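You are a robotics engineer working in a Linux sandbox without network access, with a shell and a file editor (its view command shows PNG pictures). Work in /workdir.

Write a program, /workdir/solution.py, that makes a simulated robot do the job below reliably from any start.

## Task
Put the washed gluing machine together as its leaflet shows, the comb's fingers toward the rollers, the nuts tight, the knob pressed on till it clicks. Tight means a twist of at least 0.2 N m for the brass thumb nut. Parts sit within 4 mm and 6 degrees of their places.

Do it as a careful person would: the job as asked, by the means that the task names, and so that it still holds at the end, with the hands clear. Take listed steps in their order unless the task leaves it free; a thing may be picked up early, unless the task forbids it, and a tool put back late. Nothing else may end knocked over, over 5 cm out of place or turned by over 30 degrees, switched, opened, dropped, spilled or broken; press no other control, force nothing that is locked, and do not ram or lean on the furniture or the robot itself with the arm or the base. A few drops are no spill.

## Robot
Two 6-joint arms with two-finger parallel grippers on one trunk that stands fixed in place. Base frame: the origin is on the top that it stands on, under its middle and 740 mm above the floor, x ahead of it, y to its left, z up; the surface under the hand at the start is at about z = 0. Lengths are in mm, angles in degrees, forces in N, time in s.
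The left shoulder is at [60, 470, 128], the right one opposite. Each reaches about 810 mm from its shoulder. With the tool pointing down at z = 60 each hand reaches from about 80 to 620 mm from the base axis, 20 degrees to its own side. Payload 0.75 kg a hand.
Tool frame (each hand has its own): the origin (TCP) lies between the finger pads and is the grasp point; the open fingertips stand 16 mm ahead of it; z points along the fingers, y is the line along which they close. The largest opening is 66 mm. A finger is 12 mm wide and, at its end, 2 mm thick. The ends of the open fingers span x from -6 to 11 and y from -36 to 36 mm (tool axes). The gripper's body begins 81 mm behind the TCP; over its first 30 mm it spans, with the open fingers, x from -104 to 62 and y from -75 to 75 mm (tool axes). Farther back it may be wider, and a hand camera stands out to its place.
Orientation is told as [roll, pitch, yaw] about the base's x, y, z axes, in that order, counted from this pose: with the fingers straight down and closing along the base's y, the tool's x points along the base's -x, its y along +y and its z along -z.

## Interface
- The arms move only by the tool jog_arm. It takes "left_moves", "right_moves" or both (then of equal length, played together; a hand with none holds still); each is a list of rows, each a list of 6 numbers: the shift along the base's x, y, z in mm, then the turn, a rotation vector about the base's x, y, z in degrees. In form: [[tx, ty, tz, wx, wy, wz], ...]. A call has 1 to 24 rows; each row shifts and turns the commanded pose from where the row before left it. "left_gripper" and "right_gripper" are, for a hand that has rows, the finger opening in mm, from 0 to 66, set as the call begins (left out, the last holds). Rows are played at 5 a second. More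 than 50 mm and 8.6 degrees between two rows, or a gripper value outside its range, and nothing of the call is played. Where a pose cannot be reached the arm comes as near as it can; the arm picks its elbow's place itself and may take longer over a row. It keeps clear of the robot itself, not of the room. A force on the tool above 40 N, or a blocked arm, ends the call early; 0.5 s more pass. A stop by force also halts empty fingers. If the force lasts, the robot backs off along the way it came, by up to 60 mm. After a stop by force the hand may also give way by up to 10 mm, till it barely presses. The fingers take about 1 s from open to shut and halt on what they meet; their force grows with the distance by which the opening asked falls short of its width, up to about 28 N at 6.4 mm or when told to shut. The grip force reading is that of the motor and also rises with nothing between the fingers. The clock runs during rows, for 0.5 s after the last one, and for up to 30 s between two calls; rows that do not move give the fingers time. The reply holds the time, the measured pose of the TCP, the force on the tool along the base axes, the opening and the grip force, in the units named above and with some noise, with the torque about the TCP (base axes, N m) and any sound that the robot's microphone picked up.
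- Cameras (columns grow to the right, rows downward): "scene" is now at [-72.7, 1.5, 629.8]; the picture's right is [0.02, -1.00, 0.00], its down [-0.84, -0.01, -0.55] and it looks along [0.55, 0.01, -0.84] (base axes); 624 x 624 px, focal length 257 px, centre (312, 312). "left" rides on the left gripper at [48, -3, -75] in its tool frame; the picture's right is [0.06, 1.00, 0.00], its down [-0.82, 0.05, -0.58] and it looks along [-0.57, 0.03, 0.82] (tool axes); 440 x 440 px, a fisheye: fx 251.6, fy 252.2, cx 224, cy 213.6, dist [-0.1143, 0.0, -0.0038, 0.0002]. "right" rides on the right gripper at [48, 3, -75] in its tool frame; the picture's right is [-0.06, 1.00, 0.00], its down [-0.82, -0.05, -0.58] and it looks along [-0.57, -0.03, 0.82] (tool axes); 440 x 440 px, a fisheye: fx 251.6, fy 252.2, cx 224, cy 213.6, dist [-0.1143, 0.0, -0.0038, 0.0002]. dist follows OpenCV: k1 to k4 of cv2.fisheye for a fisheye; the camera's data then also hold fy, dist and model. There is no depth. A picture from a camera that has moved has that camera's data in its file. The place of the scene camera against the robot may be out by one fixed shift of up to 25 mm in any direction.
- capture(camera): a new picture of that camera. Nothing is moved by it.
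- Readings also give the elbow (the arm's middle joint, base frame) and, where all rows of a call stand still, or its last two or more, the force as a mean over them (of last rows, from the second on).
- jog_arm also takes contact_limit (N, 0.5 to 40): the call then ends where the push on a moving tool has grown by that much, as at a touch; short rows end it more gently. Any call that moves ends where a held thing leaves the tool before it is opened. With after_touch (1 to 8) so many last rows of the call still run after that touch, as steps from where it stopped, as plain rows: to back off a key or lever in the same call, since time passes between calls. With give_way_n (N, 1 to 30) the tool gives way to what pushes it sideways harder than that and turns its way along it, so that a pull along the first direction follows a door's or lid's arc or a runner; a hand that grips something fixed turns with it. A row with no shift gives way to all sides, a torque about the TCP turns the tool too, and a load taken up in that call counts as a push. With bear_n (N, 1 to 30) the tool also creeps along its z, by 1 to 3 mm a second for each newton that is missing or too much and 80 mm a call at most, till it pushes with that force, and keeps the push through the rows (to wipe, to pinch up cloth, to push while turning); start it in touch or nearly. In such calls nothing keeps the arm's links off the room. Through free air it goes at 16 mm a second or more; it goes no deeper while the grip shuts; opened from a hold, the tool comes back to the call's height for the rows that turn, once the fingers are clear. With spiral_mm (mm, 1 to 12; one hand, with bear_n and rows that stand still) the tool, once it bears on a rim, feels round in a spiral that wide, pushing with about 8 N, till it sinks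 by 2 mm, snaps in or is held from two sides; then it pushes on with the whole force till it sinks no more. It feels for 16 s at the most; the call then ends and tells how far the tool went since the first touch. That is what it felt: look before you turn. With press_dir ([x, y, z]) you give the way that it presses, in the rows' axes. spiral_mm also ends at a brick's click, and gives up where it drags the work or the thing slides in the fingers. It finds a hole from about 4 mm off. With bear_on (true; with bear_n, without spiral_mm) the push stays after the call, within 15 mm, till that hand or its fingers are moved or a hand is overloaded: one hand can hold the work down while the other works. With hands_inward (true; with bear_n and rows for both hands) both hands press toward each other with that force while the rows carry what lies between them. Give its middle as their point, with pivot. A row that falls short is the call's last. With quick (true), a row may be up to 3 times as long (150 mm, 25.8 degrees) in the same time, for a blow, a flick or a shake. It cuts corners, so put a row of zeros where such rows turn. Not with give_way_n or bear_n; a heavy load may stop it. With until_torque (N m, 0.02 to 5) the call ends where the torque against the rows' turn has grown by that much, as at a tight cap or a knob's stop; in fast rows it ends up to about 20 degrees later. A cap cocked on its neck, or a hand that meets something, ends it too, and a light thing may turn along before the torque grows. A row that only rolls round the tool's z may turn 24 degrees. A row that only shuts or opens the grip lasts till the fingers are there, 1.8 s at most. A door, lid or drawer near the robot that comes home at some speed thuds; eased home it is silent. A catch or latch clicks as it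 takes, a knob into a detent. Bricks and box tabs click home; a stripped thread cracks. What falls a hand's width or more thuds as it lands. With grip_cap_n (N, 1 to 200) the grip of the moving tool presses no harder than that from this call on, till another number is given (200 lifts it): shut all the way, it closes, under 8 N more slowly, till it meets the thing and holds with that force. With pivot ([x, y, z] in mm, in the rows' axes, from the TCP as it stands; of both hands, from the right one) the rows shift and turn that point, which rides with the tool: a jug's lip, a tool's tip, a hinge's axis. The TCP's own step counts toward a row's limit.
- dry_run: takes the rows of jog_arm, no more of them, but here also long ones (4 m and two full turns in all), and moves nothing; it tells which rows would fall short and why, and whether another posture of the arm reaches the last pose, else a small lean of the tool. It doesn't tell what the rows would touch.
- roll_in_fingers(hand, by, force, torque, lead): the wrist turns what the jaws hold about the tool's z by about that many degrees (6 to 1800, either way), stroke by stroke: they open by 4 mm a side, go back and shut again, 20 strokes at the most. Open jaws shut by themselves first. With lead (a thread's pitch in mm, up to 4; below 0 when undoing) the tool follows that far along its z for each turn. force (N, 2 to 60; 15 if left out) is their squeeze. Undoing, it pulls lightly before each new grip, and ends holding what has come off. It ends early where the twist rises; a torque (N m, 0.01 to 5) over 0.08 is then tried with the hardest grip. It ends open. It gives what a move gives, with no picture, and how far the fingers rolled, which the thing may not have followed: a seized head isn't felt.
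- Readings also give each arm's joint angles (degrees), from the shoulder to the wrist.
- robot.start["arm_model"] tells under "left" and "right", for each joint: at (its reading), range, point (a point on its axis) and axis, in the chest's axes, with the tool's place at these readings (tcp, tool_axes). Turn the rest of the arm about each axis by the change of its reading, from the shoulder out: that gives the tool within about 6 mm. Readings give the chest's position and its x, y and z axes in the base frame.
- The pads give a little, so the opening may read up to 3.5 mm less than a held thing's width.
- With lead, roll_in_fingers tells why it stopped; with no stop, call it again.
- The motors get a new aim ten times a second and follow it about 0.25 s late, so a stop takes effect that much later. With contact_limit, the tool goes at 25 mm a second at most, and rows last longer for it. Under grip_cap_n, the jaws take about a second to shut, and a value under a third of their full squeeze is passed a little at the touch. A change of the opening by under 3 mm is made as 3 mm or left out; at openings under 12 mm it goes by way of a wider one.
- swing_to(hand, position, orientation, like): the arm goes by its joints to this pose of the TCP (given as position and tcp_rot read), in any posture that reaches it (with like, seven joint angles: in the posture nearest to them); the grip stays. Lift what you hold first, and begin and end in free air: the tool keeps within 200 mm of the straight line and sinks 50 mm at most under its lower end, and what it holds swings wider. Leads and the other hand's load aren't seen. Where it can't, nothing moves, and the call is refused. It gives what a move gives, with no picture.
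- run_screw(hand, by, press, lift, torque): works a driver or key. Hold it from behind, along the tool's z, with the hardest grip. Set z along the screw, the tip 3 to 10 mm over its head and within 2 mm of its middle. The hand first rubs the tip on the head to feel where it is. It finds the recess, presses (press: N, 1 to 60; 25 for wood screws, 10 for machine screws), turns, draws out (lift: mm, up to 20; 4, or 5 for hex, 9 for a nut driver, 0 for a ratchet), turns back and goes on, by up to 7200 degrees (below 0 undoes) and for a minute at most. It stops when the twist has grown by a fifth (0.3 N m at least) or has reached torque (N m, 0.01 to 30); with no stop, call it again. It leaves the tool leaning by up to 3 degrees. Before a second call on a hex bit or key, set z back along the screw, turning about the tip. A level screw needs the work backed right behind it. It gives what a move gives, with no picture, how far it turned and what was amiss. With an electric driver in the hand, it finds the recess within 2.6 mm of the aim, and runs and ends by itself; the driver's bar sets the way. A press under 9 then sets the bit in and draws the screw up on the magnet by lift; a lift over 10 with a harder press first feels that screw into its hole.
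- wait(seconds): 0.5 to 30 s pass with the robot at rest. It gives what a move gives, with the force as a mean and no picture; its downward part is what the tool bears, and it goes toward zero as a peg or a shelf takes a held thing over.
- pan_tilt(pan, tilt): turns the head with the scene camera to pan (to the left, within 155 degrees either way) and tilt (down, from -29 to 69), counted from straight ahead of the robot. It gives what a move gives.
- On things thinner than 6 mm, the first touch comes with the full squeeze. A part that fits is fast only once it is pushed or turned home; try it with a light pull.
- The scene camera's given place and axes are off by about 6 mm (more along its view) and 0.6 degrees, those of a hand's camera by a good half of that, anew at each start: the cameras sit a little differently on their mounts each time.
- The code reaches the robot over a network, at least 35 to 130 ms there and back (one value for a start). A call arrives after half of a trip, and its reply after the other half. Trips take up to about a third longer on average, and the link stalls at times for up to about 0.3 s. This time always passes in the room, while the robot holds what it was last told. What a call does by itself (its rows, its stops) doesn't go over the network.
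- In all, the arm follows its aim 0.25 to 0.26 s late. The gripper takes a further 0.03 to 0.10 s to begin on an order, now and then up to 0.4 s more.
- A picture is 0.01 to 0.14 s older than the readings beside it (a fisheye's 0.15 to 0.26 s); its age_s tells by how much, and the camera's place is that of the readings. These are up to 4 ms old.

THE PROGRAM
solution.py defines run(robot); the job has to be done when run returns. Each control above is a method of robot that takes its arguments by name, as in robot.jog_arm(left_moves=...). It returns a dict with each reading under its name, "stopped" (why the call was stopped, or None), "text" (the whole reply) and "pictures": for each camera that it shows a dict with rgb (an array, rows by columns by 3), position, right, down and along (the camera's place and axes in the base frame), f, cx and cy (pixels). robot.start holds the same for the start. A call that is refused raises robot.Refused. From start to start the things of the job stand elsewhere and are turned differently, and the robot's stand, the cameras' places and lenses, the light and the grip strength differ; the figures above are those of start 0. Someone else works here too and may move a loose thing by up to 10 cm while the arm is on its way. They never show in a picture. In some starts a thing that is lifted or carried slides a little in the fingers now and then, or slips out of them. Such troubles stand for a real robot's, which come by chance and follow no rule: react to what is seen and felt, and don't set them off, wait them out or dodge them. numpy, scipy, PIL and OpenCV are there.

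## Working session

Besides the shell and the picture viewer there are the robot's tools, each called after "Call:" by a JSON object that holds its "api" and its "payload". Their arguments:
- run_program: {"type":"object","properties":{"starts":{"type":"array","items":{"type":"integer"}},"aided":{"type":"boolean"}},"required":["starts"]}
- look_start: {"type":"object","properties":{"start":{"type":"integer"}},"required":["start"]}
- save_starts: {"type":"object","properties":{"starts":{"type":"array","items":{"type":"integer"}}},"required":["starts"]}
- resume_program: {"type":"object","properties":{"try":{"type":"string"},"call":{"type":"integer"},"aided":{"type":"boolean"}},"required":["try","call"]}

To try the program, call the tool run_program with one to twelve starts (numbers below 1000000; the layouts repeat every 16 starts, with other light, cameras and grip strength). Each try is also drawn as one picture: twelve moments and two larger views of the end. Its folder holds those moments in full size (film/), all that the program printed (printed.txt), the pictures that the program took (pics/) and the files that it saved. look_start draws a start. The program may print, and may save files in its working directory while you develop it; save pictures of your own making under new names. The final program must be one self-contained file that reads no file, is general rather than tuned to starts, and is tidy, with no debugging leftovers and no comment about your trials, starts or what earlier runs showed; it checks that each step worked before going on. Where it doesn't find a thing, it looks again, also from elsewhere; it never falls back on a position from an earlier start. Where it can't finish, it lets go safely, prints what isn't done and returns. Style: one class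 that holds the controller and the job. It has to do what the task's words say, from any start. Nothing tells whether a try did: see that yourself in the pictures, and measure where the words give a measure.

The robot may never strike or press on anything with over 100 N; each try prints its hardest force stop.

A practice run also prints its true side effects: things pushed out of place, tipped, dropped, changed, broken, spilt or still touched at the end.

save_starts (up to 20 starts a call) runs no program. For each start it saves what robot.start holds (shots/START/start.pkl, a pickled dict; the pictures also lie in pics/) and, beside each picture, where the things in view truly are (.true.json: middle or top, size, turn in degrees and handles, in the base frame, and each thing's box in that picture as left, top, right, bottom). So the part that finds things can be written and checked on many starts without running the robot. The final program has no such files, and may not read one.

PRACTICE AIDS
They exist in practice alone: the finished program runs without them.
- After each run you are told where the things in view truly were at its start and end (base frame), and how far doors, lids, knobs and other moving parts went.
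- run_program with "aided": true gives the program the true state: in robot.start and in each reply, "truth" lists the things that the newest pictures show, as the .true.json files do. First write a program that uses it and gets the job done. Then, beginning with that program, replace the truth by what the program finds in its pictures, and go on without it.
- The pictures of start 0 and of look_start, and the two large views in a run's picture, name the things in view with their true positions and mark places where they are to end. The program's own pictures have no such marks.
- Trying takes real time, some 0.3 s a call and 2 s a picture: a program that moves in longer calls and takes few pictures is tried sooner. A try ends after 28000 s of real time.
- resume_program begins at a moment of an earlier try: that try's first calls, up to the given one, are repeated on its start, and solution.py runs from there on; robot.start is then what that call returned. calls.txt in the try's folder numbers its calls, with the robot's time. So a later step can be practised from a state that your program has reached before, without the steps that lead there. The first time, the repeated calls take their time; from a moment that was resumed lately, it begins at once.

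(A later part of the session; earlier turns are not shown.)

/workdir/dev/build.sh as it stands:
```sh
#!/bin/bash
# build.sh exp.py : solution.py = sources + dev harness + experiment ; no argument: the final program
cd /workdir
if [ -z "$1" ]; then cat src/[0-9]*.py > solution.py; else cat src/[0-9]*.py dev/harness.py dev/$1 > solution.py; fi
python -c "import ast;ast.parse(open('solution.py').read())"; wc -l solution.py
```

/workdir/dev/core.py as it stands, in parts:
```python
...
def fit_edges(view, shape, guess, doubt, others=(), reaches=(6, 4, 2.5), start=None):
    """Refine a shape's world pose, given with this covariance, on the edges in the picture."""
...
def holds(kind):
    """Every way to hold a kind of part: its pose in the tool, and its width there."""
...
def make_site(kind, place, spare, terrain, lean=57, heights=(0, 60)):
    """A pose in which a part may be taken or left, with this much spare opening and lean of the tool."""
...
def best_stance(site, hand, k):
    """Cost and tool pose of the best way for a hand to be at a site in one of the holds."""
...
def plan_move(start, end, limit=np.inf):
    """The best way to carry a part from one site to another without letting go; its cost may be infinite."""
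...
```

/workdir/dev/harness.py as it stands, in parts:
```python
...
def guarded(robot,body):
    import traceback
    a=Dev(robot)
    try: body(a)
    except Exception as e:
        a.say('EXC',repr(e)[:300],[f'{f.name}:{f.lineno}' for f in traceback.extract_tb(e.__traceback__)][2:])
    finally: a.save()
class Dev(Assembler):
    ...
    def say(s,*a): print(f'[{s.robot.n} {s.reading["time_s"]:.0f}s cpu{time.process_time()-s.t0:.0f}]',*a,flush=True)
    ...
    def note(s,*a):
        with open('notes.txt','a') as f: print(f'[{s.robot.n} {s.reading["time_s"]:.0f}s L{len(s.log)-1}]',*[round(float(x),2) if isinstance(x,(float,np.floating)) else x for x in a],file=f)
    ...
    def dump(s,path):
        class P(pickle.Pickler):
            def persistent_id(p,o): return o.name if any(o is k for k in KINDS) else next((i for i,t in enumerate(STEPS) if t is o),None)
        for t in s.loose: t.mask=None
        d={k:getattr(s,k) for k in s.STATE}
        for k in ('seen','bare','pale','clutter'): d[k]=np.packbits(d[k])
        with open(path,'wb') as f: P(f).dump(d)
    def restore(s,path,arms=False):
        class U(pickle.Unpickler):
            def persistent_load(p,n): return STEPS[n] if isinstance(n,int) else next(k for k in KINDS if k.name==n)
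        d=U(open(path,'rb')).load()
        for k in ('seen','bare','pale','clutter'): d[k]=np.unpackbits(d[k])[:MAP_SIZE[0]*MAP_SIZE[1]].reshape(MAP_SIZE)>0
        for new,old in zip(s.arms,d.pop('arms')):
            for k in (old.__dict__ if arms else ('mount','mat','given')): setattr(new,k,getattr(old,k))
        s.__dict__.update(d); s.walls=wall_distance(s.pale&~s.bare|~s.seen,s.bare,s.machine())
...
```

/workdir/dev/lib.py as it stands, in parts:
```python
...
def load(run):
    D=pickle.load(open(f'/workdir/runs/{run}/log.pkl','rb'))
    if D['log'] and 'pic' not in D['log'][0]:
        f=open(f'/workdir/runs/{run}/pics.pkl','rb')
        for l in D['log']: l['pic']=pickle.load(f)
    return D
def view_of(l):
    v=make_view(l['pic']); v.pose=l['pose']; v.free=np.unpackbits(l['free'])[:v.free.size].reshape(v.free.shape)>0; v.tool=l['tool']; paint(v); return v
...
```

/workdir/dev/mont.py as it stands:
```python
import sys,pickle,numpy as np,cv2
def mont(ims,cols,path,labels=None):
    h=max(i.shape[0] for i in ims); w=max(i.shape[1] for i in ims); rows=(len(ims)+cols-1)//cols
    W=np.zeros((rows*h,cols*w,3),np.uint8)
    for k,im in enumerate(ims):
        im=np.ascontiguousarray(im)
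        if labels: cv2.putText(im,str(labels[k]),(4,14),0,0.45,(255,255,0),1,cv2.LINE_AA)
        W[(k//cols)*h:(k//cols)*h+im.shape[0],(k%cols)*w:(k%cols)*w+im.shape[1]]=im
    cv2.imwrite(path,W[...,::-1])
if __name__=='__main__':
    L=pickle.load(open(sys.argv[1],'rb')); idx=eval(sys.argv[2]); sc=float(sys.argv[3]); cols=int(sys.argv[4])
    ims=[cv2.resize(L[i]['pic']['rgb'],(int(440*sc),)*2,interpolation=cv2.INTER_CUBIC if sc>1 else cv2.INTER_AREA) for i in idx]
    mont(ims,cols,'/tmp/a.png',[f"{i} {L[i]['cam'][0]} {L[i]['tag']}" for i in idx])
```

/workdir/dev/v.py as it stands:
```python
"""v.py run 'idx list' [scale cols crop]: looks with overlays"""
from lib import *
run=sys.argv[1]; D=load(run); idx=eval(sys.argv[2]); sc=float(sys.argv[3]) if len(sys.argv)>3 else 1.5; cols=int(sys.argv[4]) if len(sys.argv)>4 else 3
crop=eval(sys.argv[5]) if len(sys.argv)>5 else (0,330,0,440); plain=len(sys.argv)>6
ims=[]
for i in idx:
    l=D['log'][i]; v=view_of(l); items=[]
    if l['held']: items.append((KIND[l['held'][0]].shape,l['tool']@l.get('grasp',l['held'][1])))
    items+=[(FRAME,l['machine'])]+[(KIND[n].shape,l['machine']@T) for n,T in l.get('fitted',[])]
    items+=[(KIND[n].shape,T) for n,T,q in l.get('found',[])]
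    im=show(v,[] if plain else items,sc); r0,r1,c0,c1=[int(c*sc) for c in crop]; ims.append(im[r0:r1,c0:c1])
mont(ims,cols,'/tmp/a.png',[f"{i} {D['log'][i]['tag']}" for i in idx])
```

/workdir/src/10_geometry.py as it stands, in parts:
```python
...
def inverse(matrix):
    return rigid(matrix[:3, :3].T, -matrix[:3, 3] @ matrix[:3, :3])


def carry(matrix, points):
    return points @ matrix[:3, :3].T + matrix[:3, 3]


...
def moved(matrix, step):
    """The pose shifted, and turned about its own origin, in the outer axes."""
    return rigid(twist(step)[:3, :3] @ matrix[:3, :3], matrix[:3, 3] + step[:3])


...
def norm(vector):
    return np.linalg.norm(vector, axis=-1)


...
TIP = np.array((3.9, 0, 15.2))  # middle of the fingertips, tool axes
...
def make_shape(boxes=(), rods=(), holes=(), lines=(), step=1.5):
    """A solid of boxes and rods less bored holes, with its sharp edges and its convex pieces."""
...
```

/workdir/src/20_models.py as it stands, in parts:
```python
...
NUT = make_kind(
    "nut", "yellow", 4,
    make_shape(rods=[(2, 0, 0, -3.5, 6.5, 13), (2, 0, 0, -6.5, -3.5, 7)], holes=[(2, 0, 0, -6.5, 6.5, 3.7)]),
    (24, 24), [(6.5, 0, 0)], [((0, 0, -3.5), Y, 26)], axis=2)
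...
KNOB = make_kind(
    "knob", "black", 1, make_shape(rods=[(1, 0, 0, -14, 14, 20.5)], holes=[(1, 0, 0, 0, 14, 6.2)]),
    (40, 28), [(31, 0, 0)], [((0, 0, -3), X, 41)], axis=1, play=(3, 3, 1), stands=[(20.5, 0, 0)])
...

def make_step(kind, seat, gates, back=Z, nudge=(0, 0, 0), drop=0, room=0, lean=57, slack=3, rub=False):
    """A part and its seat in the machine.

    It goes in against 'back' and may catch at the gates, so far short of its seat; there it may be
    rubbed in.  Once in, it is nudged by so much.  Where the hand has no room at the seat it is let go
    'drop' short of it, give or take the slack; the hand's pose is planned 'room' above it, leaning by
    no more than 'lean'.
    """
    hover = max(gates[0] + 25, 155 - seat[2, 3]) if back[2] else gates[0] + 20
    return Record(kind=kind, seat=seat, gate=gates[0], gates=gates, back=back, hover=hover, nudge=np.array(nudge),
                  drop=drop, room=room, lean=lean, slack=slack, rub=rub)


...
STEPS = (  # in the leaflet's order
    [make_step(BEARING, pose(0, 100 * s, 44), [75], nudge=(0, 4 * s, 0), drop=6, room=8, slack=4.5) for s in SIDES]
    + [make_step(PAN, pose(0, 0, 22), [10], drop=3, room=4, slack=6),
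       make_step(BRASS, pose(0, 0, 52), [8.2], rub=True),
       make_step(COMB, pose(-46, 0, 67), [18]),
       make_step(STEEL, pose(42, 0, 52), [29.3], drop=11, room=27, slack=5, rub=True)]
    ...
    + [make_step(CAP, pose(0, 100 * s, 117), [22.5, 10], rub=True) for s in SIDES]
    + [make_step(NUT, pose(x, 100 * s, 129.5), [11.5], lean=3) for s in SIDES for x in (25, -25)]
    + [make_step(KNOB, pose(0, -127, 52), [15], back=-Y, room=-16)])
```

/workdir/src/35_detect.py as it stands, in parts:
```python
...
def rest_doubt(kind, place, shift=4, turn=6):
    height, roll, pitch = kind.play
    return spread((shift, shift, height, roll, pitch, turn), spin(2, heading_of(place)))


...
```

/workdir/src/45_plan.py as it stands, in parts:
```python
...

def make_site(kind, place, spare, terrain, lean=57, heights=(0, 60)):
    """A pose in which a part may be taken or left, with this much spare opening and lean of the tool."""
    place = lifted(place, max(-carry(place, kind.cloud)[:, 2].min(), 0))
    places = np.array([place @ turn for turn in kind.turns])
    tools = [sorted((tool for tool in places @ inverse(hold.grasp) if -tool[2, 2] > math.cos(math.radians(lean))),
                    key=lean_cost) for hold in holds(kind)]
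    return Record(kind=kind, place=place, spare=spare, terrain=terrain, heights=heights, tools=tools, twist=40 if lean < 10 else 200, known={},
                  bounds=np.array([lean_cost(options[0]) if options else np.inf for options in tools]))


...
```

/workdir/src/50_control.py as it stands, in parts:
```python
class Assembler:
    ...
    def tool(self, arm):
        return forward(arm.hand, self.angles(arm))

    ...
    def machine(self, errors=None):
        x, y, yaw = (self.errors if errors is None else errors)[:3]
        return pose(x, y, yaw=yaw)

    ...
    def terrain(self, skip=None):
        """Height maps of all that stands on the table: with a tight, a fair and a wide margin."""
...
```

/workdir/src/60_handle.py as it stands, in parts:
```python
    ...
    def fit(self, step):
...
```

```bash
cd /workdir && cat > dev/t_plank.py <<'EOF'
from lib import *
exec(open('/workdir/dev/harness.py').read())
a=Dev.__new__(Dev); a.arms=[Record(),Record()]; a.restore('/workdir/runs/034_start19/ck17.pkl')
D=pickle.load(open('/workdir/runs/034_start19/log.pkl','rb'))
kp=[l for l in D['loose'] if l[0]=='knob'][0][1]
print(a.machine()[:2,3], kp.round(2))
p=[p for p in a.loose if p.kind is KNOB][0]; p.pose=kp
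step=STEPS[-1]; seat=a.machine()@step.seat
start=make_site(KNOB,p.pose,12,a.terrain(p))
for rm in (0,-4,-8,-12,-16,5):
    goal=make_site(KNOB, moved(seat,np.r_[rm*step.back,0,0,0]), 5, a.terrain(), step.lean,(0,0))
    pl=plan_move(start,goal)
    print(rm,pl.cost,*((pl.hand,pl.pick[:3,2],pl.pick[:3,0],(pl.place@inverse(pl.hold.grasp))[:3,2],(pl.place@inverse(pl.hold.grasp))[:3,0]) if pl.cost<np.inf else ()))
    for k,h in enumerate(holds(KNOB)):
        c=best_stance(goal,'right',k); c0=best_stance(start,'right',k)
        if c[0]<np.inf and rm in (0,-8): print('    ',k,'%.1f %.1f'%(c[0],c0[0]),c[1][:3,2],c[1][:3,0])
EOF
cd dev && time python t_plank.py; grep -E "BORE|scan|PLAN" ../runs/034_start19/notes.txt | tail -5 | cut -c1-200
```

```text
[296.92 -45.59] [[   0.97   -0.24   -0.01  453.35]
 [   0.24    0.97    0.03 -309.41]
 [  -0.00   -0.03    1.00   26.59]
 [   0.00    0.00    0.00    1.00]]
0 3.9740360470795237 right [-0.07  0.27 -0.96] [ 0.23 -0.93 -0.28] [-0.00  0.31 -0.95] [ 0.01 -0.95 -0.31]
     2 3.9 1.3 [-0.00  0.31 -0.95] [-0.01  0.95  0.31]
     3 4.5 3.0 [-0.01  0.45 -0.89] [-0.01  0.89  0.45]
     4 6.9 5.3 [-0.01  0.59 -0.81] [-0.01  0.81  0.59]
     5 9.9 8.2 [-0.01  0.71 -0.71] [-0.01  0.71  0.71]
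     6 13.4 11.6 [-0.01  0.81 -0.59] [-0.01  0.59  0.81]
     14 13.8 12.0 [-0.01  0.81 -0.59] [ 0.01 -0.59 -0.81]
     15 10.1 8.5 [-0.01  0.71 -0.71] [ 0.01 -0.71 -0.71]
     16 6.9 5.5 [-0.01  0.59 -0.81] [ 0.01 -0.81 -0.59]
     17 4.4 3.1 [-0.01  0.45 -0.89] [ 0.01 -0.89 -0.45]
     18 2.6 1.4 [-0.00  0.31 -0.95] [ 0.01 -0.95 -0.31]
     42 2.6 1.4 [-0.00  0.31 -0.95] [ 0.01 -0.95 -0.31]
     43 4.4 3.1 [-0.01  0.45 -0.89] [ 0.01 -0.89 -0.45]
     44 7.0 5.5 [-0.01  0.59 -0.81] [ 0.01 -0.81 -0.59]
     45 10.1 8.5 [-0.01  0.71 -0.71] [ 0.01 -0.71 -0.71]
     46 13.8 12.0 [-0.01  0.81 -0.59] [ 0.01 -0.59 -0.81]
     54 13.4 11.6 [-0.01  0.81 -0.59] [-0.01  0.59  0.81]
     55 9.9 8.2 [-0.01  0.71 -0.71] [-0.01  0.71  0.71]
     56 6.9 5.3 [-0.01  0.59 -0.81] [-0.01  0.81  0.59]
     57 4.5 3.0 [-0.01  0.45 -0.89] [-0.01  0.89  0.45]
     58 2.8 1.3 [-0.00  0.31 -0.95] [-0.01  0.95  0.31]
-4 7.97230999707595 right [-0.07  0.27 -0.96] [ 0.23 -0.93 -0.28] [-0.00  0.31 -0.95] [ 0.01 -0.95 -0.31]
-8 29.062127936581888 right [-0.19  0.77 -0.61] [-0.15  0.60  0.79] [-0.01  0.81 -0.59] [-0.01  0.59  0.81]
     3 36.4 3.0 [-0.64  0.45 -0.63] [0.31 0.89 0.32]
     4 38.1 5.3 [-0.58  0.58 -0.57] [0.41 0.81 0.42]
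     6 17.4 11.6 [-0.01  0.81 -0.59] [-0.01  0.59  0.81]
     14 17.8 12.0 [-0.01  0.81 -0.59] [ 0.01 -0.59 -0.81]
     15 26.8 8.5 [-0.36  0.70 -0.61] [-0.35 -0.71 -0.61]
     43 36.2 3.1 [-0.64  0.45 -0.63] [-0.31 -0.89 -0.32]
     44 38.0 5.5 [-0.58  0.58 -0.57] [-0.41 -0.81 -0.42]
     46 17.8 12.0 [-0.01  0.81 -0.59] [ 0.01 -0.59 -0.81]
     54 17.4 11.6 [-0.01  0.81 -0.59] [-0.01  0.59  0.81]
     55 26.8 8.2 [-0.36  0.70 -0.61] [0.35 0.71 0.61]
-12 inf
-16 inf
5 3.1744787773457643 right [-0.07  0.27 -0.96] [-0.23  0.93  0.28] [-0.00  0.31 -0.95] [-0.01  0.95  0.31]
[485 1657s L77] BORE 1.0 [-0.46  0.89 -0.01]
[493 1705s L79] BORE 1.0 [-0.36  0.93 -0.04]
[501 1753s L81] BORE 1.0 [-0.46  0.89 -0.01]
[509 1800s L83] BORE 1.0 [-0.36  0.93 -0.04]
[517 1848s L85] BORE 1.0 [-0.24  0.97 -0.03]
real	0m4.718s
user	0m4.794s
sys	0m0.096s
```

```bash
cd /workdir && cat dev/e_knob.py dev/e_knob2.py dev/e_knob3.py; grep -E "TWIST" runs/034_start19/notes.txt | cut -c1-220
```

```text
def words(r): return ' | '.join(l for l in r['text'].split('\n') if not l.startswith(('left_','right_','chest','head','time_s','truth')))[:300]
def body(a):
    a.restore('/workdir/runs/022_start19/ck13.pkl',arms=True); a.fitted=list(STEPS[:13])
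    for arm in a.arms: arm.width=18
    step=STEPS[17]; a.tag='knob'
    def tr(): return next((np.array(t['centre'])-(300,-178,52) for t in a.last.get('truth',[]) if 'knob' in t['name']),None)
    arm,seat=a.fetch(step)
    a.travel(arm,a.over(arm,step,seat,step.hover)); a.watch(arm)
    a.glide(arm,a.over(arm,step,seat,step.gate+9)); a.watch(arm)
    a.say(arm.hand,'grasp',arm.grasp[:3,3],'q',a.motors(arm),'z',a.tool(arm)[:3,2],'x',a.tool(arm)[:3,0],between(a.machine()@seat,a.carried(arm)),tr())
    a.dump('knob.pkl')
    ok,way=a.peck(arm,step,seat,np.zeros(3),None)
    for k in range(7):
        r=a.reading
        a.say(between(a.machine()@seat,a.carried(arm)),tr(),r[arm.hand+'_contact_force'],r[arm.hand+'_moment'],'dq',arm.aim-a.motors(arm),words(r))
        a.shift(arm,7*Y,3); a.watch(arm)
    a.say(tr())
def run(robot): guarded(robot,body)
def words(r): return ' | '.join(l for l in r['text'].split('\n') if not l.startswith(('left_','right_','chest','head','time_s','truth','right joints')))[:400]
def body(a):
    a.restore('/workdir/runs/031_start19/knob.pkl',arms=True)
    step=STEPS[17]; a.tag='knob'; arm=a.arms[0]; seat=nearest(KNOB,step.seat,inverse(a.machine())@a.carried(arm))
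    def tr():
        t=a.robot.capture(camera='scene').get('truth',[])+a.last.get('truth',[])
        return next((np.array(t['centre'])-(300,-178,52) for t in t if 'knob' in t['name']),None)
    def rep():
        r=a.reading; a.watch(arm)
        a.say(between(a.machine()@seat,a.carried(arm)),tr(),r[arm.hand+'_contact_force'],r[arm.hand+'_moment'],r['stopped'],words(r))
    a.watch(arm)
    foot=carry(arm.grasp,14*Y)
    a.line_up(arm,a.over(arm,step,seat,step.gate+2),foot,step.back); rep()
    a.reading=a.robot.jog_arm(right_moves=[[0]*6]*3,bear_n=12,spiral_mm=4,press_dir=[0,1,0]); rep()
def run(robot): guarded(robot,body)
def words(r): return ' | '.join(l for l in r['text'].split('\n') if not l.startswith(('left_','right_','chest','head','time_s','truth','right joints')))[:300]
def body(a):
    a.restore('/workdir/runs/031_start19/knob.pkl',arms=True)
    step=STEPS[17]; a.tag='knob'; arm=a.arms[0]; a.anchor(arm); seat=nearest(KNOB,step.seat,inverse(a.machine())@a.carried(arm))
    def tr():
        t=a.robot.capture(camera='scene').get('truth',[])+a.last.get('truth',[])
        return [next((np.array(x['centre'])-c for x in t if n in x['name']),None) for n,c in (('winding',(300,-178,52)),('brass glue',(300,-58,52)))]
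    def rep():
        r=a.reading; a.watch(arm)
        a.say(between(a.machine()@seat,a.carried(arm)),*tr(),r[arm.hand+'_contact_force'],r[arm.hand+'_moment'],words(r),[k for k in r if 'sound' in k or 'hear' in k])
    for f in (12,18,24,30):
        a.reading=a.robot.jog_arm(right_moves=[[0]*6]*12,bear_n=f,press_dir=[0,1,0]); rep()
def run(robot): guarded(robot,body)
[95 980s L12] TWIST 7 0.08 [-0.36  0.12  0.17  0.64  0.58]
[235 1224s L35] TWIST 7 0.09 [-0.10  0.10  0.14  0.19  0.28  0.31  0.33  0.32  0.12  0.23  0.30  0.28  0.19  0.06  0.13]
[353 1410s L53] TWIST 7 0.07 [-0.28  0.39  0.41  0.32  0.20  0.15  0.05  0.30  0.40  0.32  0.16  0.22  0.34  0.22  0.01]
[472 1603s L73] TWIST 7 0.07 [-0.29  0.32  0.39  0.39  0.34  0.15  0.20  0.30  0.26  0.09  0.19  0.39  0.64]
```

```bash
cd /workdir && python - <<'EOF'
import re
p='src/20_models.py'; s=open(p).read()
s=s.replace("lean=57, slack=3","lean=(0, 57), slack=3").replace("[11.5], lean=3)","[11.5], lean=(0, 3))").replace("back=-Y, room=-16)","back=-Y, lean=(25, 57))")
s=s.replace("""leaning by
    no more than 'lean'.""","""leaning by
    an angle in the span 'lean'.""")
open(p,'w').write(s)
p='src/45_plan.py'; s=open(p).read()
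s=s.replace("terrain, lean=57, heights","terrain, lean=(0, 57), heights")
s=s.replace("""if -tool[2, 2] > math.cos(math.radians(lean))),""","""if least < -tool[2, 2] <= most + 1e-6),""")
s=s.replace("""    places = np.array([place @ turn for turn in kind.turns])
""","""    places = np.array([place @ turn for turn in kind.turns])
    most, least = np.cos(np.radians(lean))
""").replace("twist=40 if lean < 10","twist=40 if kind is NUT and lean[1] < 10")
open(p,'w').write(s)
EOF
cat > dev/e_k4.py <<'EOF'
def body(a):
    a.restore('/workdir/runs/034_start19/ck17.pkl',arms=True); a.fitted=list(STEPS[:17])
    for k,step in list(enumerate(STEPS))[17:]:
        a.tag=step.kind.name; a.note('=====',k,step.kind.name)
        a.fit(step); a.dump(f'ck{k+1}.pkl'); a.note('DONE',k+1,'call',a.robot.n)
    a.robot.capture(camera='scene'); a.say('done')
def run(robot): guarded(robot,body)
EOF
dev/build.sh e_k4.py; sed -n 920,926p runs/034_start19/calls.txt | cut -c1-150
```

```text
1730 solution.py
920 1603.0 s jog_arm
921 1604.2 s jog_arm
922 1606.0 s jog_arm
923 1606.0 s capture
924 1610.0 s jog_arm
925 1610.0 s capture
926 1641.4 s jog_arm
```

Call:
{"api": "resume_program", "payload": {"try": "034_start19", "call": 923}}

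```text
start 19: the program ran to its end; ended at 1674 s after 43 calls; force stops 2, the hardest at 40 N; side effects: none; picture: runs/035_start19/film.png
truly, at the start (base frame, mm): 
truly, at the end (base frame, mm): glue pan middle [301.0, -49.0, 22.0], turned 90.0 degrees; white spacer block middle [300.0, -150.0, 73.0], turned 90.0 degrees; bronze half bearing middle [300.0, -150.0, 102.0], turned -90.0 degrees; black cap bar middle [300.0, -151.0, 117.0], turned 90.0 degrees; bronze half bearing middle [300.0, 51.0, 44.0], turned 90.0 degrees; white spacer block middle [300.0, 51.0, 73.0], turned -90.0 degrees; bronze half bearing middle [300.0, 50.0, 102.0], turned 90.0 degrees; black cap bar middle [300.0, 50.0, 117.0], turned 90.0 degrees; brass glue roller middle [300.0, -56.0, 52.0], turned -180.0 degrees; rubber feed roller middle [300.0, -50.0, 94.0], turned 0.0 degrees; steel metering roller middle [342.0, -49.0, 52.0], turned 0.0 degrees; pick-off comb middle [263.0, -50.0, 67.0], turned -90.0 degrees; brass thumb nut middle [275.0, -150.0, 130.0], turned -60.0 degrees; brass thumb nut middle [325.0, 50.0, 130.0], turned 176.0 degrees; brass thumb nut middle [275.0, 50.0, 130.0], turned -99.0 degrees; brass thumb nut middle [325.0, -150.0, 130.0], turned -34.0 degrees
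[43 1674s cpu4] done
```

```bash
cd /workdir && cut -c1-260 runs/035_start19/notes.txt
```

```text
[3 1607s L-1] ===== 17 knob
[5 1611s L0] BORE 1.0 [-0.36  0.93 -0.04]
[5 1611s L0] PLAN knob right 7.44 True [ 454.71 -314.40   31.94] tool z [-0.15  0.39 -0.91] x [-0.33  0.85  0.42]
[8 1620s L1] scan [(np.float64(1.53), array([-1.60,  1.97, -2.00,  1.26,  0.51,  0.64]))]
[8 1620s L1] refit 0.73 [-0.01  0.00 -0.04 -0.01 -0.01 -0.12]
[10 1624s L1] line_up 1 [ 0.28 -0.57 -0.77] [0.35 0.99 0.32]
[11 1624s L2] refit 0.62 [ 0.50 -0.15  0.44 -1.11 -0.44  0.07]
[12 1626s L2] miss [-1.11  0.89 -0.52 -1.12  0.42  0.29]
[13 1627s L2] gap 41.0
[15 1629s L3] hold 0.77 71 [-0.26 -0.17 -0.16  0.09  1.26 -0.17] frame 0.73 80
[17 1633s L4] hold 0.74 72 [-0.00  0.07 -0.07  0.08 -0.13 -0.16] frame 0.67 336
[19 1634s L5] hold 0.64 71 [ 0.29 -0.04 -0.17 -0.07  0.65  0.15] frame 0.60 337
[21 1638s L5] line_up 2 [-0.18 -0.56  0.53] [-0.54 -0.14  0.41]
[22 1643s L5] TEXT time_s: 1643.4
left_position: [364.1, 435.5, 282.4]
left_tcp_rot: [1.6, -3.4, 0.8]
left_contact_force: [0.9, -0.6, 0.4]
left_mean force: [0.46, 0.09, 0.46]
left_moment: [-0.06, 0.0, 0.05]
left_finger_gap: 42.0
left_grasp_force: 0.0
left_joint angles: [7.8, -11
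[23 1643s L6] hold 0.65 73 [ 0.82  0.33 -0.71 -0.26  3.61  0.59] frame 0.76 221
[23 1643s L6] FEEL [ 0.59 -0.16 -0.69] the right tool went since the first touch: [-0.2, 12.2, 0.1]
chest position: [0.1, -0.0, 127.9]
chest axes: [[1.0, 0.0, 0.0], [0.0, 1.0, 0.0], [0.0, 0.0, 1.0]]
head pan, tilt: [-2.8, 52.8]
stops so fa
[26 1647s L7] CHECK 0.77 91.97 [ 0.24 -0.81 -1.86  1.33  0.00  0.17]
[26 1647s L7] PRESS right [ 0.00  0.87 -0.50] [np.float64(-0.2), np.float64(-0.6), np.float64(-1.0), np.float64(-1.5), np.float64(inf), np.float64(inf), np.float64(inf), np.float64(inf)]
[31 1657s L8] line_up 2 [0.24 0.73 0.17] [0.26 0.10 0.22]
[33 1660s L8] push 8 [-1.9, -12.4, 0.3] [ 5.77 -2.37 -2.77] 0
[34 1662s L8] push 14 [0.7, -16.5, -1.2] [ 5.36 -1.95 -3.11] 0
[35 1664s L8] SOUND ['heard: snap'] ['stopped', 'text', 'time_s', 'chest position', 'chest axes', 'head pan, tilt', 'heard', 'stops so far', 'pictures']
[35 1664s L8] push 19 [-2.1, -20.1, 0.6] [ 4.82 -1.00 -2.76] 0
[36 1665s L8] push 24 [-0.6, -24.9, -0.3] [ 5.02 -1.01 -2.76] 0
[37 1667s L8] push 28 [-1.1, -29.4, 0.4] [ 5.35 -0.93 -2.66] 0
[38 1669s L8] push 32 [-1.6, -34.3, 0.0] [ 5.54 -0.73 -2.44] 0
[42 1674s L9] DONE 18 call 42
```

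View /workdir/runs/035_start19/film.png

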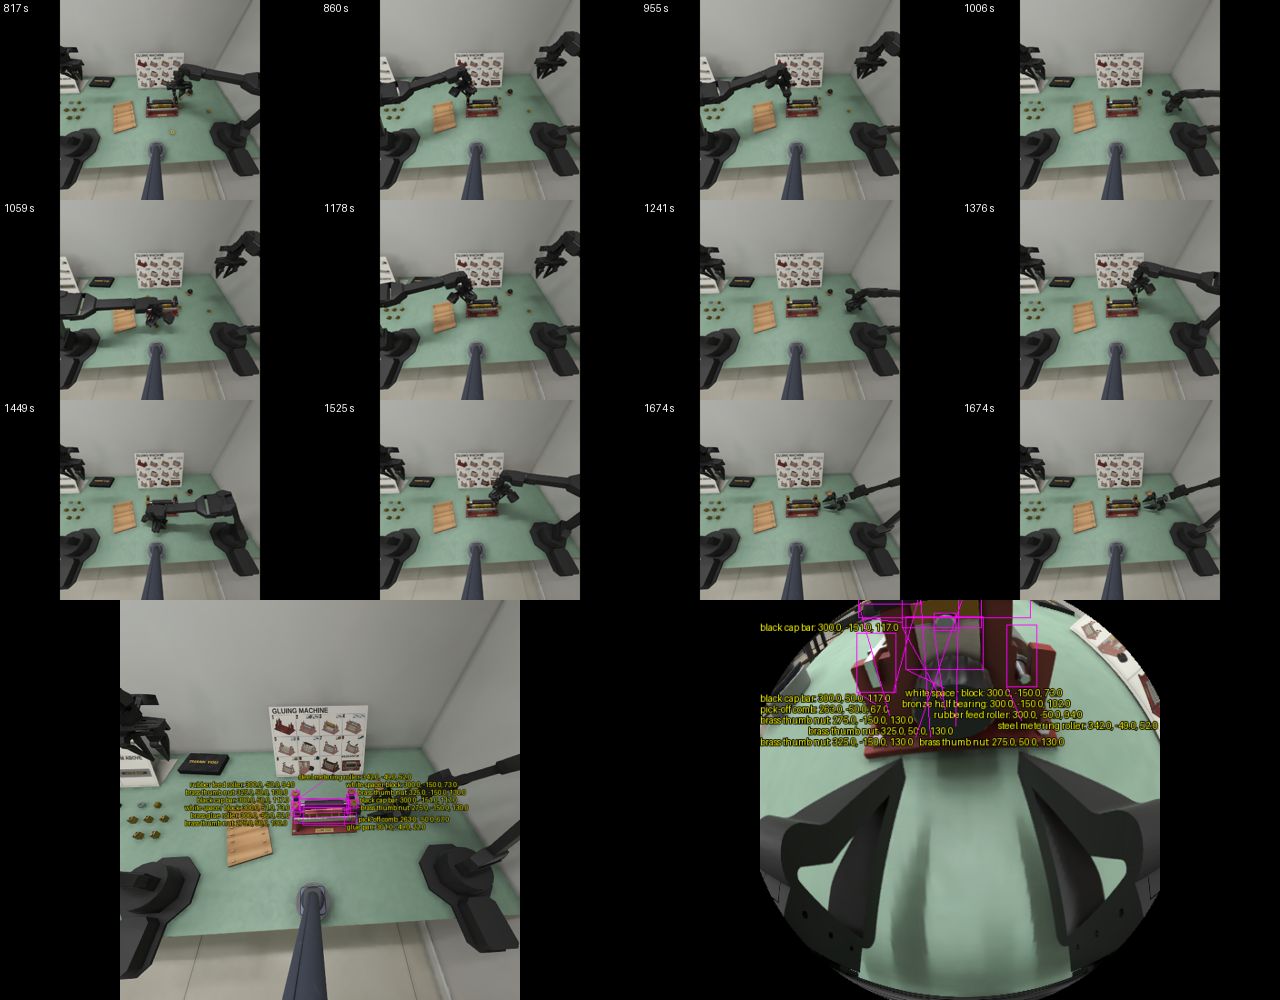

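```bash
cd /workdir && grep -nE "PLAN|scan|refit|miss|gap|hold" runs/034_start19/notes.txt | sed -E 's/np.float64//g; s/ +/ /g' | awk -F: '{print $2}' | grep -E "^\[(9[5-9]|10[0-9]|11[0-9]|12[0-9]|23[6-9]|24[0-9]|25[0-9]|26[0-9]) " | cut -c1-170; grep -E "^(55[0-8]) " runs/034_start19/calls.txt | cut -c1-200
```

```text
[98 983s L13] PLAN nut right 19.22 False [ 257.47 -420.43 5.92] tool z [-0.00 -0.00 -1.00] x [-0.87 -0.50 0.00]
[101 995s L14] scan [((1.52), array([ 0.98, 0.83, -4.03, 0.07, 0.05, -0.00]))]
[101 995s L14] refit 0.69 [ 0.51 0.23 -1.61 0.16 -0.09 -0.01]
[105 1002s L15] refit 0.57 [-0.06 0.01 1.76 0.37 -0.89 -0.07]
[107 1004s L15] miss [ 0.16 -1.57 -2.07 0.21 1.25 0.03]
[112 1011s L16] PLAN nut right 20.02 False [ 397.09 -212.03 5.62] tool z [-0.00 -0.00 -1.00] x [-0.97 -0.26 0.00]
[114 1022s L17] scan [((1.43), array([-0.34, -0.14, -2.53, -0.04, -0.32, 0.00]))]
[114 1022s L17] refit 0.54 [ 0.48 0.04 -1.15 -0.06 -0.23 -0.00]
[118 1028s L18] refit 0.55 [ 0.23 0.23 0.77 -0.13 -1.05 0.03]
[120 1030s L18] miss [-1.39 0.54 -1.65 -0.16 1.17 -0.20]
[121 1031s L18] gap 24.4
[123 1034s L19] hold 0.64 70 [ 0.10 0.14 0.11 0.46 2.26 -0.00] frame 0.71 222
[126 1041s L20] hold 0.79 71 [ 0.02 -0.09 -0.13 -0.22 -0.38 0.01] frame 0.42 98
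[238 1227s L36] PLAN nut right 3.54 True [ 259.03 -423.37 5.29] tool z [ 0.00 -0.00 -1.00] x [-0.97 -0.26 -0.00]
[241 1234s L37] scan [((1.41), array([ 0.63, 1.17, -2.91, 0.12, -0.03, 0.00]))]
[241 1234s L37] refit 0.53 [ 0.45 0.09 -1.32 0.03 -0.22 0.01]
[245 1241s L38] refit 0.5 [ 0.68 -0.24 0.17 0.40 -0.45 0.03]
[247 1243s L38] miss [-0.30 -0.70 -2.36 0.41 1.07 -0.17]
[252 1251s L39] PLAN nut right 3.54 True [ 260.34 -425.10 5.31] tool z [ 0.00 -0.00 -1.00] x [-0.97 -0.26 -0.00]
[254 1255s L40] scan [((1.41), array([ 0.26, 1.25, -3.59, 0.17, -0.17, 0.00]))]
[254 1255s L40] refit 0.56 [ 0.55 0.15 -1.41 0.12 -0.17 0.01]
[257 1259s L41] refit 0.54 [ 0.87 -0.51 0.35 0.34 -0.46 -0.01]
[259 1262s L42] refit 0.51 [-0.26 0.28 0.58 0.38 -0.39 -0.02]
[261 1264s L42] miss [-0.49 -1.49 -2.53 0.84 1.64 0.03]
[262 1265s L42] gap 24.4
[264 1267s L43] hold 0.75 69 [ 0.10 0.15 -0.69 0.18 2.28 -0.00] frame 0.00 0
[266 1272s L44] hold 0.69 71 [ 0.13 -0.06 -0.07 0.01 0.02 -0.00] frame 0.70 324
[268 1273s L45] hold 0.69 70 [ 0.41 0.03 -0.37 0.03 -4.15 -0.01] frame 0.70 327
550 997.8 s jog_arm
551 999.8 s jog_arm
552 1001.8 s jog_arm
553 1001.8 s capture
554 1003.1 s jog_arm
555 1003.8 s jog_arm
556 1004.7 s jog_arm
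557 1005.9 s jog_arm
558 1007.3 s jog_arm
```

```bash
cd /workdir && grep -hE " miss " runs/022_start*/notes.txt runs/034*/notes.txt runs/021*/notes.txt | sed -E 's/ +/ /g' | awk '{print $0}' | cut -c1-90 | head -70
```

```text
[18 32s L2] miss [ 1.89 -3.31 0.23 0.71 1.00 0.09]
[43 79s L10] miss [-0.37 0.30 0.30 0.11 -0.31 -0.31]
[68 120s L18] miss [ 0.42 0.34 1.11 -2.72 0.59 0.64]
[94 167s L26] miss [ 1.26 0.16 0.45 -0.06 0.04 0.61]
[121 218s L35] miss [-0.10 0.80 1.92 0.20 -0.61 0.31]
[142 262s L40] miss [ 2.48 0.76 -1.35 0.08 0.52 0.03]
[170 313s L49] miss [-1.54 -0.86 -1.29 0.09 0.48 0.32]
[198 364s L58] miss [-0.73 1.43 -0.37 0.31 -0.40 -0.00]
[231 423s L68] miss [ 1.15 -0.45 0.10 0.47 -0.35 0.15]
[261 472s L77] miss [-0.04 0.05 -0.24 0.18 -0.61 0.49]
[289 532s L85] miss [-0.25 -0.04 -0.22 1.04 0.25 0.27]
[317 604s L92] miss [-0.05 -0.86 -1.26 0.67 -0.04 -0.07]
[335 630s L97] miss [ 1.29 -2.20 0.68 -0.58 -0.10 -0.28]
[361 679s L105] miss [ 1.17 0.29 0.06 -0.30 0.81 1.08]
[404 748s L117] miss [-0.51 0.05 -0.31 -0.06 -0.40 -0.51]
[431 795s L125] miss [ 0.65 -1.42 1.45 -0.34 -0.73 0.09]
[7 14s L1] miss [ 0.33 0.08 0.84 0.14 0.00 -0.58]
[34 61s L9] miss [-2.12 -0.62 -0.03 0.92 -0.11 -0.09]
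[63 117s L17] miss [-1.40 1.16 -0.17 -0.12 -0.68 -0.36]
[85 154s L25] miss [ 0.35 -0.09 -0.18 -0.13 -0.30 0.48]
[116 207s L35] miss [ 0.25 1.45 0.56 -0.45 -1.82 0.20]
[134 244s L40] miss [-0.84 -0.24 -0.65 1.91 -0.03 -0.36]
[160 285s L49] miss [ 0.21 0.58 -0.60 0.37 -0.39 0.28]
[185 337s L57] miss [-0.25 -0.96 0.06 0.29 -0.25 -0.10]
[206 383s L62] miss [ 0.80 0.13 -0.31 0.40 -0.45 -0.20]
[234 433s L70] miss [ 0.32 0.15 -0.07 0.22 0.09 0.18]
[259 473s L78] miss [ 1.86 -0.25 -0.70 0.55 -0.46 0.54]
[271 496s L81] miss [ 0.79 -0.28 -0.18 0.02 -0.52 0.68]
[298 554s L89] miss [ 0.55 -1.78 -0.51 -0.08 0.45 0.20]
[318 592s L94] miss [ 0.08 -1.57 -0.41 0.52 -0.15 0.36]
[343 634s L102] miss [-0.28 1.36 -1.07 0.18 0.23 -0.28]
[369 678s L110] miss [-2.08 -0.02 0.34 -0.04 -0.32 0.10]
[389 719s L115] miss [-0.50 -0.78 0.04 0.06 -0.04 -0.23]
[417 767s L123] miss [ 1.64 3.52 0.82 -0.45 1.34 0.29]
[8 16s L1] miss [ 0.07 0.50 0.17 0.56 -0.51 0.59]
[44 82s L10] miss [ 2.84 1.89 -0.68 -0.27 0.78 0.20]
[71 125s L18] miss [-1.72 -2.56 0.40 1.07 -0.51 0.21]
[100 174s L28] miss [-0.64 -0.09 -0.53 0.25 -0.54 0.09]
[130 224s L37] miss [ 0.81 -1.68 0.11 0.10 -0.14 -0.12]
[157 269s L46] miss [ 0.95 0.76 -0.80 -0.22 -0.00 0.10]
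[184 321s L54] miss [ 0.54 -0.63 1.16 0.11 0.04 0.23]
[213 375s L62] miss [ 0.18 2.53 0.21 -0.28 -0.47 -0.26]
[242 421s L71] miss [-1.10 -0.12 -1.38 0.03 0.02 0.07]
[268 469s L79] miss [-1.23 1.15 -1.03 0.17 0.67 -0.39]
[296 518s L87] miss [ 0.85 -0.80 -0.97 0.21 0.25 0.33]
[323 561s L95] miss [ 0.47 1.23 -0.47 -0.27 0.58 0.06]
[347 598s L103] miss [ 0.82 -1.53 -1.28 0.43 0.50 -0.22]
[386 659s L115] miss [-0.69 0.57 -0.69 0.02 -0.26 0.02]
[427 734s L127] miss [ 1.65 -2.96 -0.43 0.51 0.58 -0.26]
[468 798s L140] miss [-1.79 0.86 -0.74 -0.14 -0.31 0.23]
[506 866s L152] miss [ 0.48 -2.40 -0.63 0.49 0.73 -0.37]
[552 942s L165] miss [ 0.11 -1.12 -0.16 0.53 0.05 -0.23]
[15 842s L1] miss [ 0.71 -1.69 -3.28 0.42 1.01 -0.29]
[107 1004s L15] miss [ 0.16 -1.57 -2.07 0.21 1.25 0.03]
[120 1030s L18] miss [-1.39 0.54 -1.65 -0.16 1.17 -0.20]
[144 1073s L24] miss [-2.38 2.57 -3.47 0.07 0.31 0.51]
[247 1243s L38] miss [-0.30 -0.70 -2.36 0.41 1.07 -0.17]
[261 1264s L42] miss [-0.49 -1.49 -2.53 0.84 1.64 0.03]
[365 1432s L56] miss [ 0.68 2.93 -4.10 -0.67 -0.02 0.21]
[386 1466s L62] miss [-3.17 -0.60 -0.74 -0.16 -0.64 0.17]
[13 24s L1] miss [ 0.47 -1.39 -0.57 0.08 -1.20 0.02]
[40 75s L9] miss [ 0.39 -1.12 0.09 0.60 -0.38 0.61]
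[64 114s L17] miss [ 0.74 0.37 3.75 -2.58 0.39 0.42]
[7 14s L1] miss [ 0.88 0.54 0.18 -0.18 -0.06 -0.01]
[8 16s L1] miss [ 0.57 1.17 0.61 -0.01 -0.03 0.45]
[40 78s L9] miss [ 3.09 2.52 -0.76 0.57 -0.39 0.21]
[74 138s L18] miss [ 0.49 -2.12 1.77 0.05 -0.79 -0.50]
```

```bash
cd /workdir && grep -E "miss|PLAN nut" runs/034_start19/notes.txt | cut -c1-100; cat > dev/t_nutr.py <<'EOF'
from lib import *
D=load('034_start19')
for i in (1,15,18,24,38,42,56,62):
    l=D['log'][i]; v=view_of(l)
    tip=carry(l['tool'],TIP)
    P=min((T for n,T in l['things'] if n=='nut'),key=lambda T:norm(T[:2,3]-tip[:2]))
    out=[]
    for r,top,neck in ((13,6.5,-3.5),(12.6,6.5,-3.5),(12.3,6.5,-3.5),(12,6.5,-3.5),(12.5,6.5,-1.5)):
        sh=make_shape(rods=[(2,0,0,neck,top,r),(2,0,0,-6.5,neck,7)],holes=[(2,0,0,-6.5,6.5,3.7)])
        g=P
        for _ in range(3):
            f=fit_edges(v,sh,g,rest_doubt(NUT,g,3,4)); g=f.pose
        out.append('%.1f/%.2f'%(g[2,3],f.score))
    print(i,tip.round(1),out)
EOF
cd dev; python t_nutr.py; python v.py 034_start19 "[15,18,24,56]" 4 4 "(130,290,145,305)" p; grep -h -A12 '"brass thumb nut' ../shots/1/pics/*scene.true.json | head -20 | tr -d '\n ' | cut -c1-300
```

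```text
[3 818s L-1] PLAN nut left 10.51 True [ 104.31 -108.53    5.65] tool z [ 0.00  0.00 -1.00] x [-0.71 
[15 842s L1] miss [ 0.71 -1.69 -3.28  0.42  1.01 -0.29]
[98 983s L13] PLAN nut right 19.22 False [ 257.47 -420.43    5.92] tool z [-0.00 -0.00 -1.00] x [-0.
[107 1004s L15] miss [ 0.16 -1.57 -2.07  0.21  1.25  0.03]
[112 1011s L16] PLAN nut right 20.02 False [ 397.09 -212.03    5.62] tool z [-0.00 -0.00 -1.00] x [-
[120 1030s L18] miss [-1.39  0.54 -1.65 -0.16  1.17 -0.20]
[131 1047s L21] PLAN nut left 3.58 True [152.17  -1.65   2.17] tool z [-0.01 -0.01 -1.00] x [ 0.50  
[144 1073s L24] miss [-2.38  2.57 -3.47  0.07  0.31  0.51]
[238 1227s L36] PLAN nut right 3.54 True [ 259.03 -423.37    5.29] tool z [ 0.00 -0.00 -1.00] x [-0.
[247 1243s L38] miss [-0.30 -0.70 -2.36  0.41  1.07 -0.17]
[252 1251s L39] PLAN nut right 3.54 True [ 260.34 -425.10    5.31] tool z [ 0.00 -0.00 -1.00] x [-0.
[261 1264s L42] miss [-0.49 -1.49 -2.53  0.84  1.64  0.03]
[356 1413s L54] PLAN nut right 27.16 False [ 306.43 -197.21    5.85] tool z [-0.12  0.44 -0.89] x [-
[365 1432s L56] miss [ 0.68  2.93 -4.10 -0.67 -0.02  0.21]
[376 1452s L59] PLAN nut right 3.23 True [142.20 -61.79   4.16] tool z [-0.00 -0.00 -1.00] x [-0.26 
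[386 1466s L62] miss [-3.17 -0.60 -0.74 -0.16 -0.64  0.17]
1 [ 103.00 -109.80   12.60] ['1.8/0.63', '4.1/0.56', '5.9/0.61', '7.9/0.60', '5.7/0.63']
15 [ 256.40 -421.70   13.10] ['2.7/0.59', '5.3/0.56', '7.3/0.54', '9.3/0.52', '6.7/0.57']
18 [ 394.00 -213.40   14.80] ['3.6/0.56', '6.3/0.53', '8.3/0.51', '10.0/0.48', '7.8/0.55']
24 [153.40  -2.80  14.00] ['2.1/0.59', '4.7/0.56', '6.5/0.51', '8.6/0.53', '6.0/0.58']
38 [ 256.70 -423.50   15.10] ['2.7/0.52', '5.0/0.52', '7.0/0.51', '9.0/0.51', '7.0/0.53']
42 [ 259.70 -425.10   15.20] ['2.1/0.52', '5.0/0.54', '7.0/0.54', '9.2/0.54', '7.0/0.53']
56 [ 305.60 -201.50   14.50] ['2.7/0.95', '5.7/0.96', '8.0/0.95', '10.3/0.92', '6.4/0.96']
62 [142.30 -62.20  15.00] ['2.8/0.65', '5.5/0.64', '7.5/0.63', '9.5/0.62', '7.1/0.65']
{"time_s":0.0,"things":[{"name":"gluepan","centre":[438.0,63.0,14.0],"size":[160.0,68.0,28.0],"yaw":-90.0,"tilt":0,"foot_top_z":[0.0,28.0],"box":[285,255,339,282]},{"name":"bronzehalfbearing","centre":[106.0,15.0,8.0],"size":[19.0,32.0,16.0],"yaw":160.0,"tilt":0,"foot_top_z":[0.0,16.0],"box":[308,36
```

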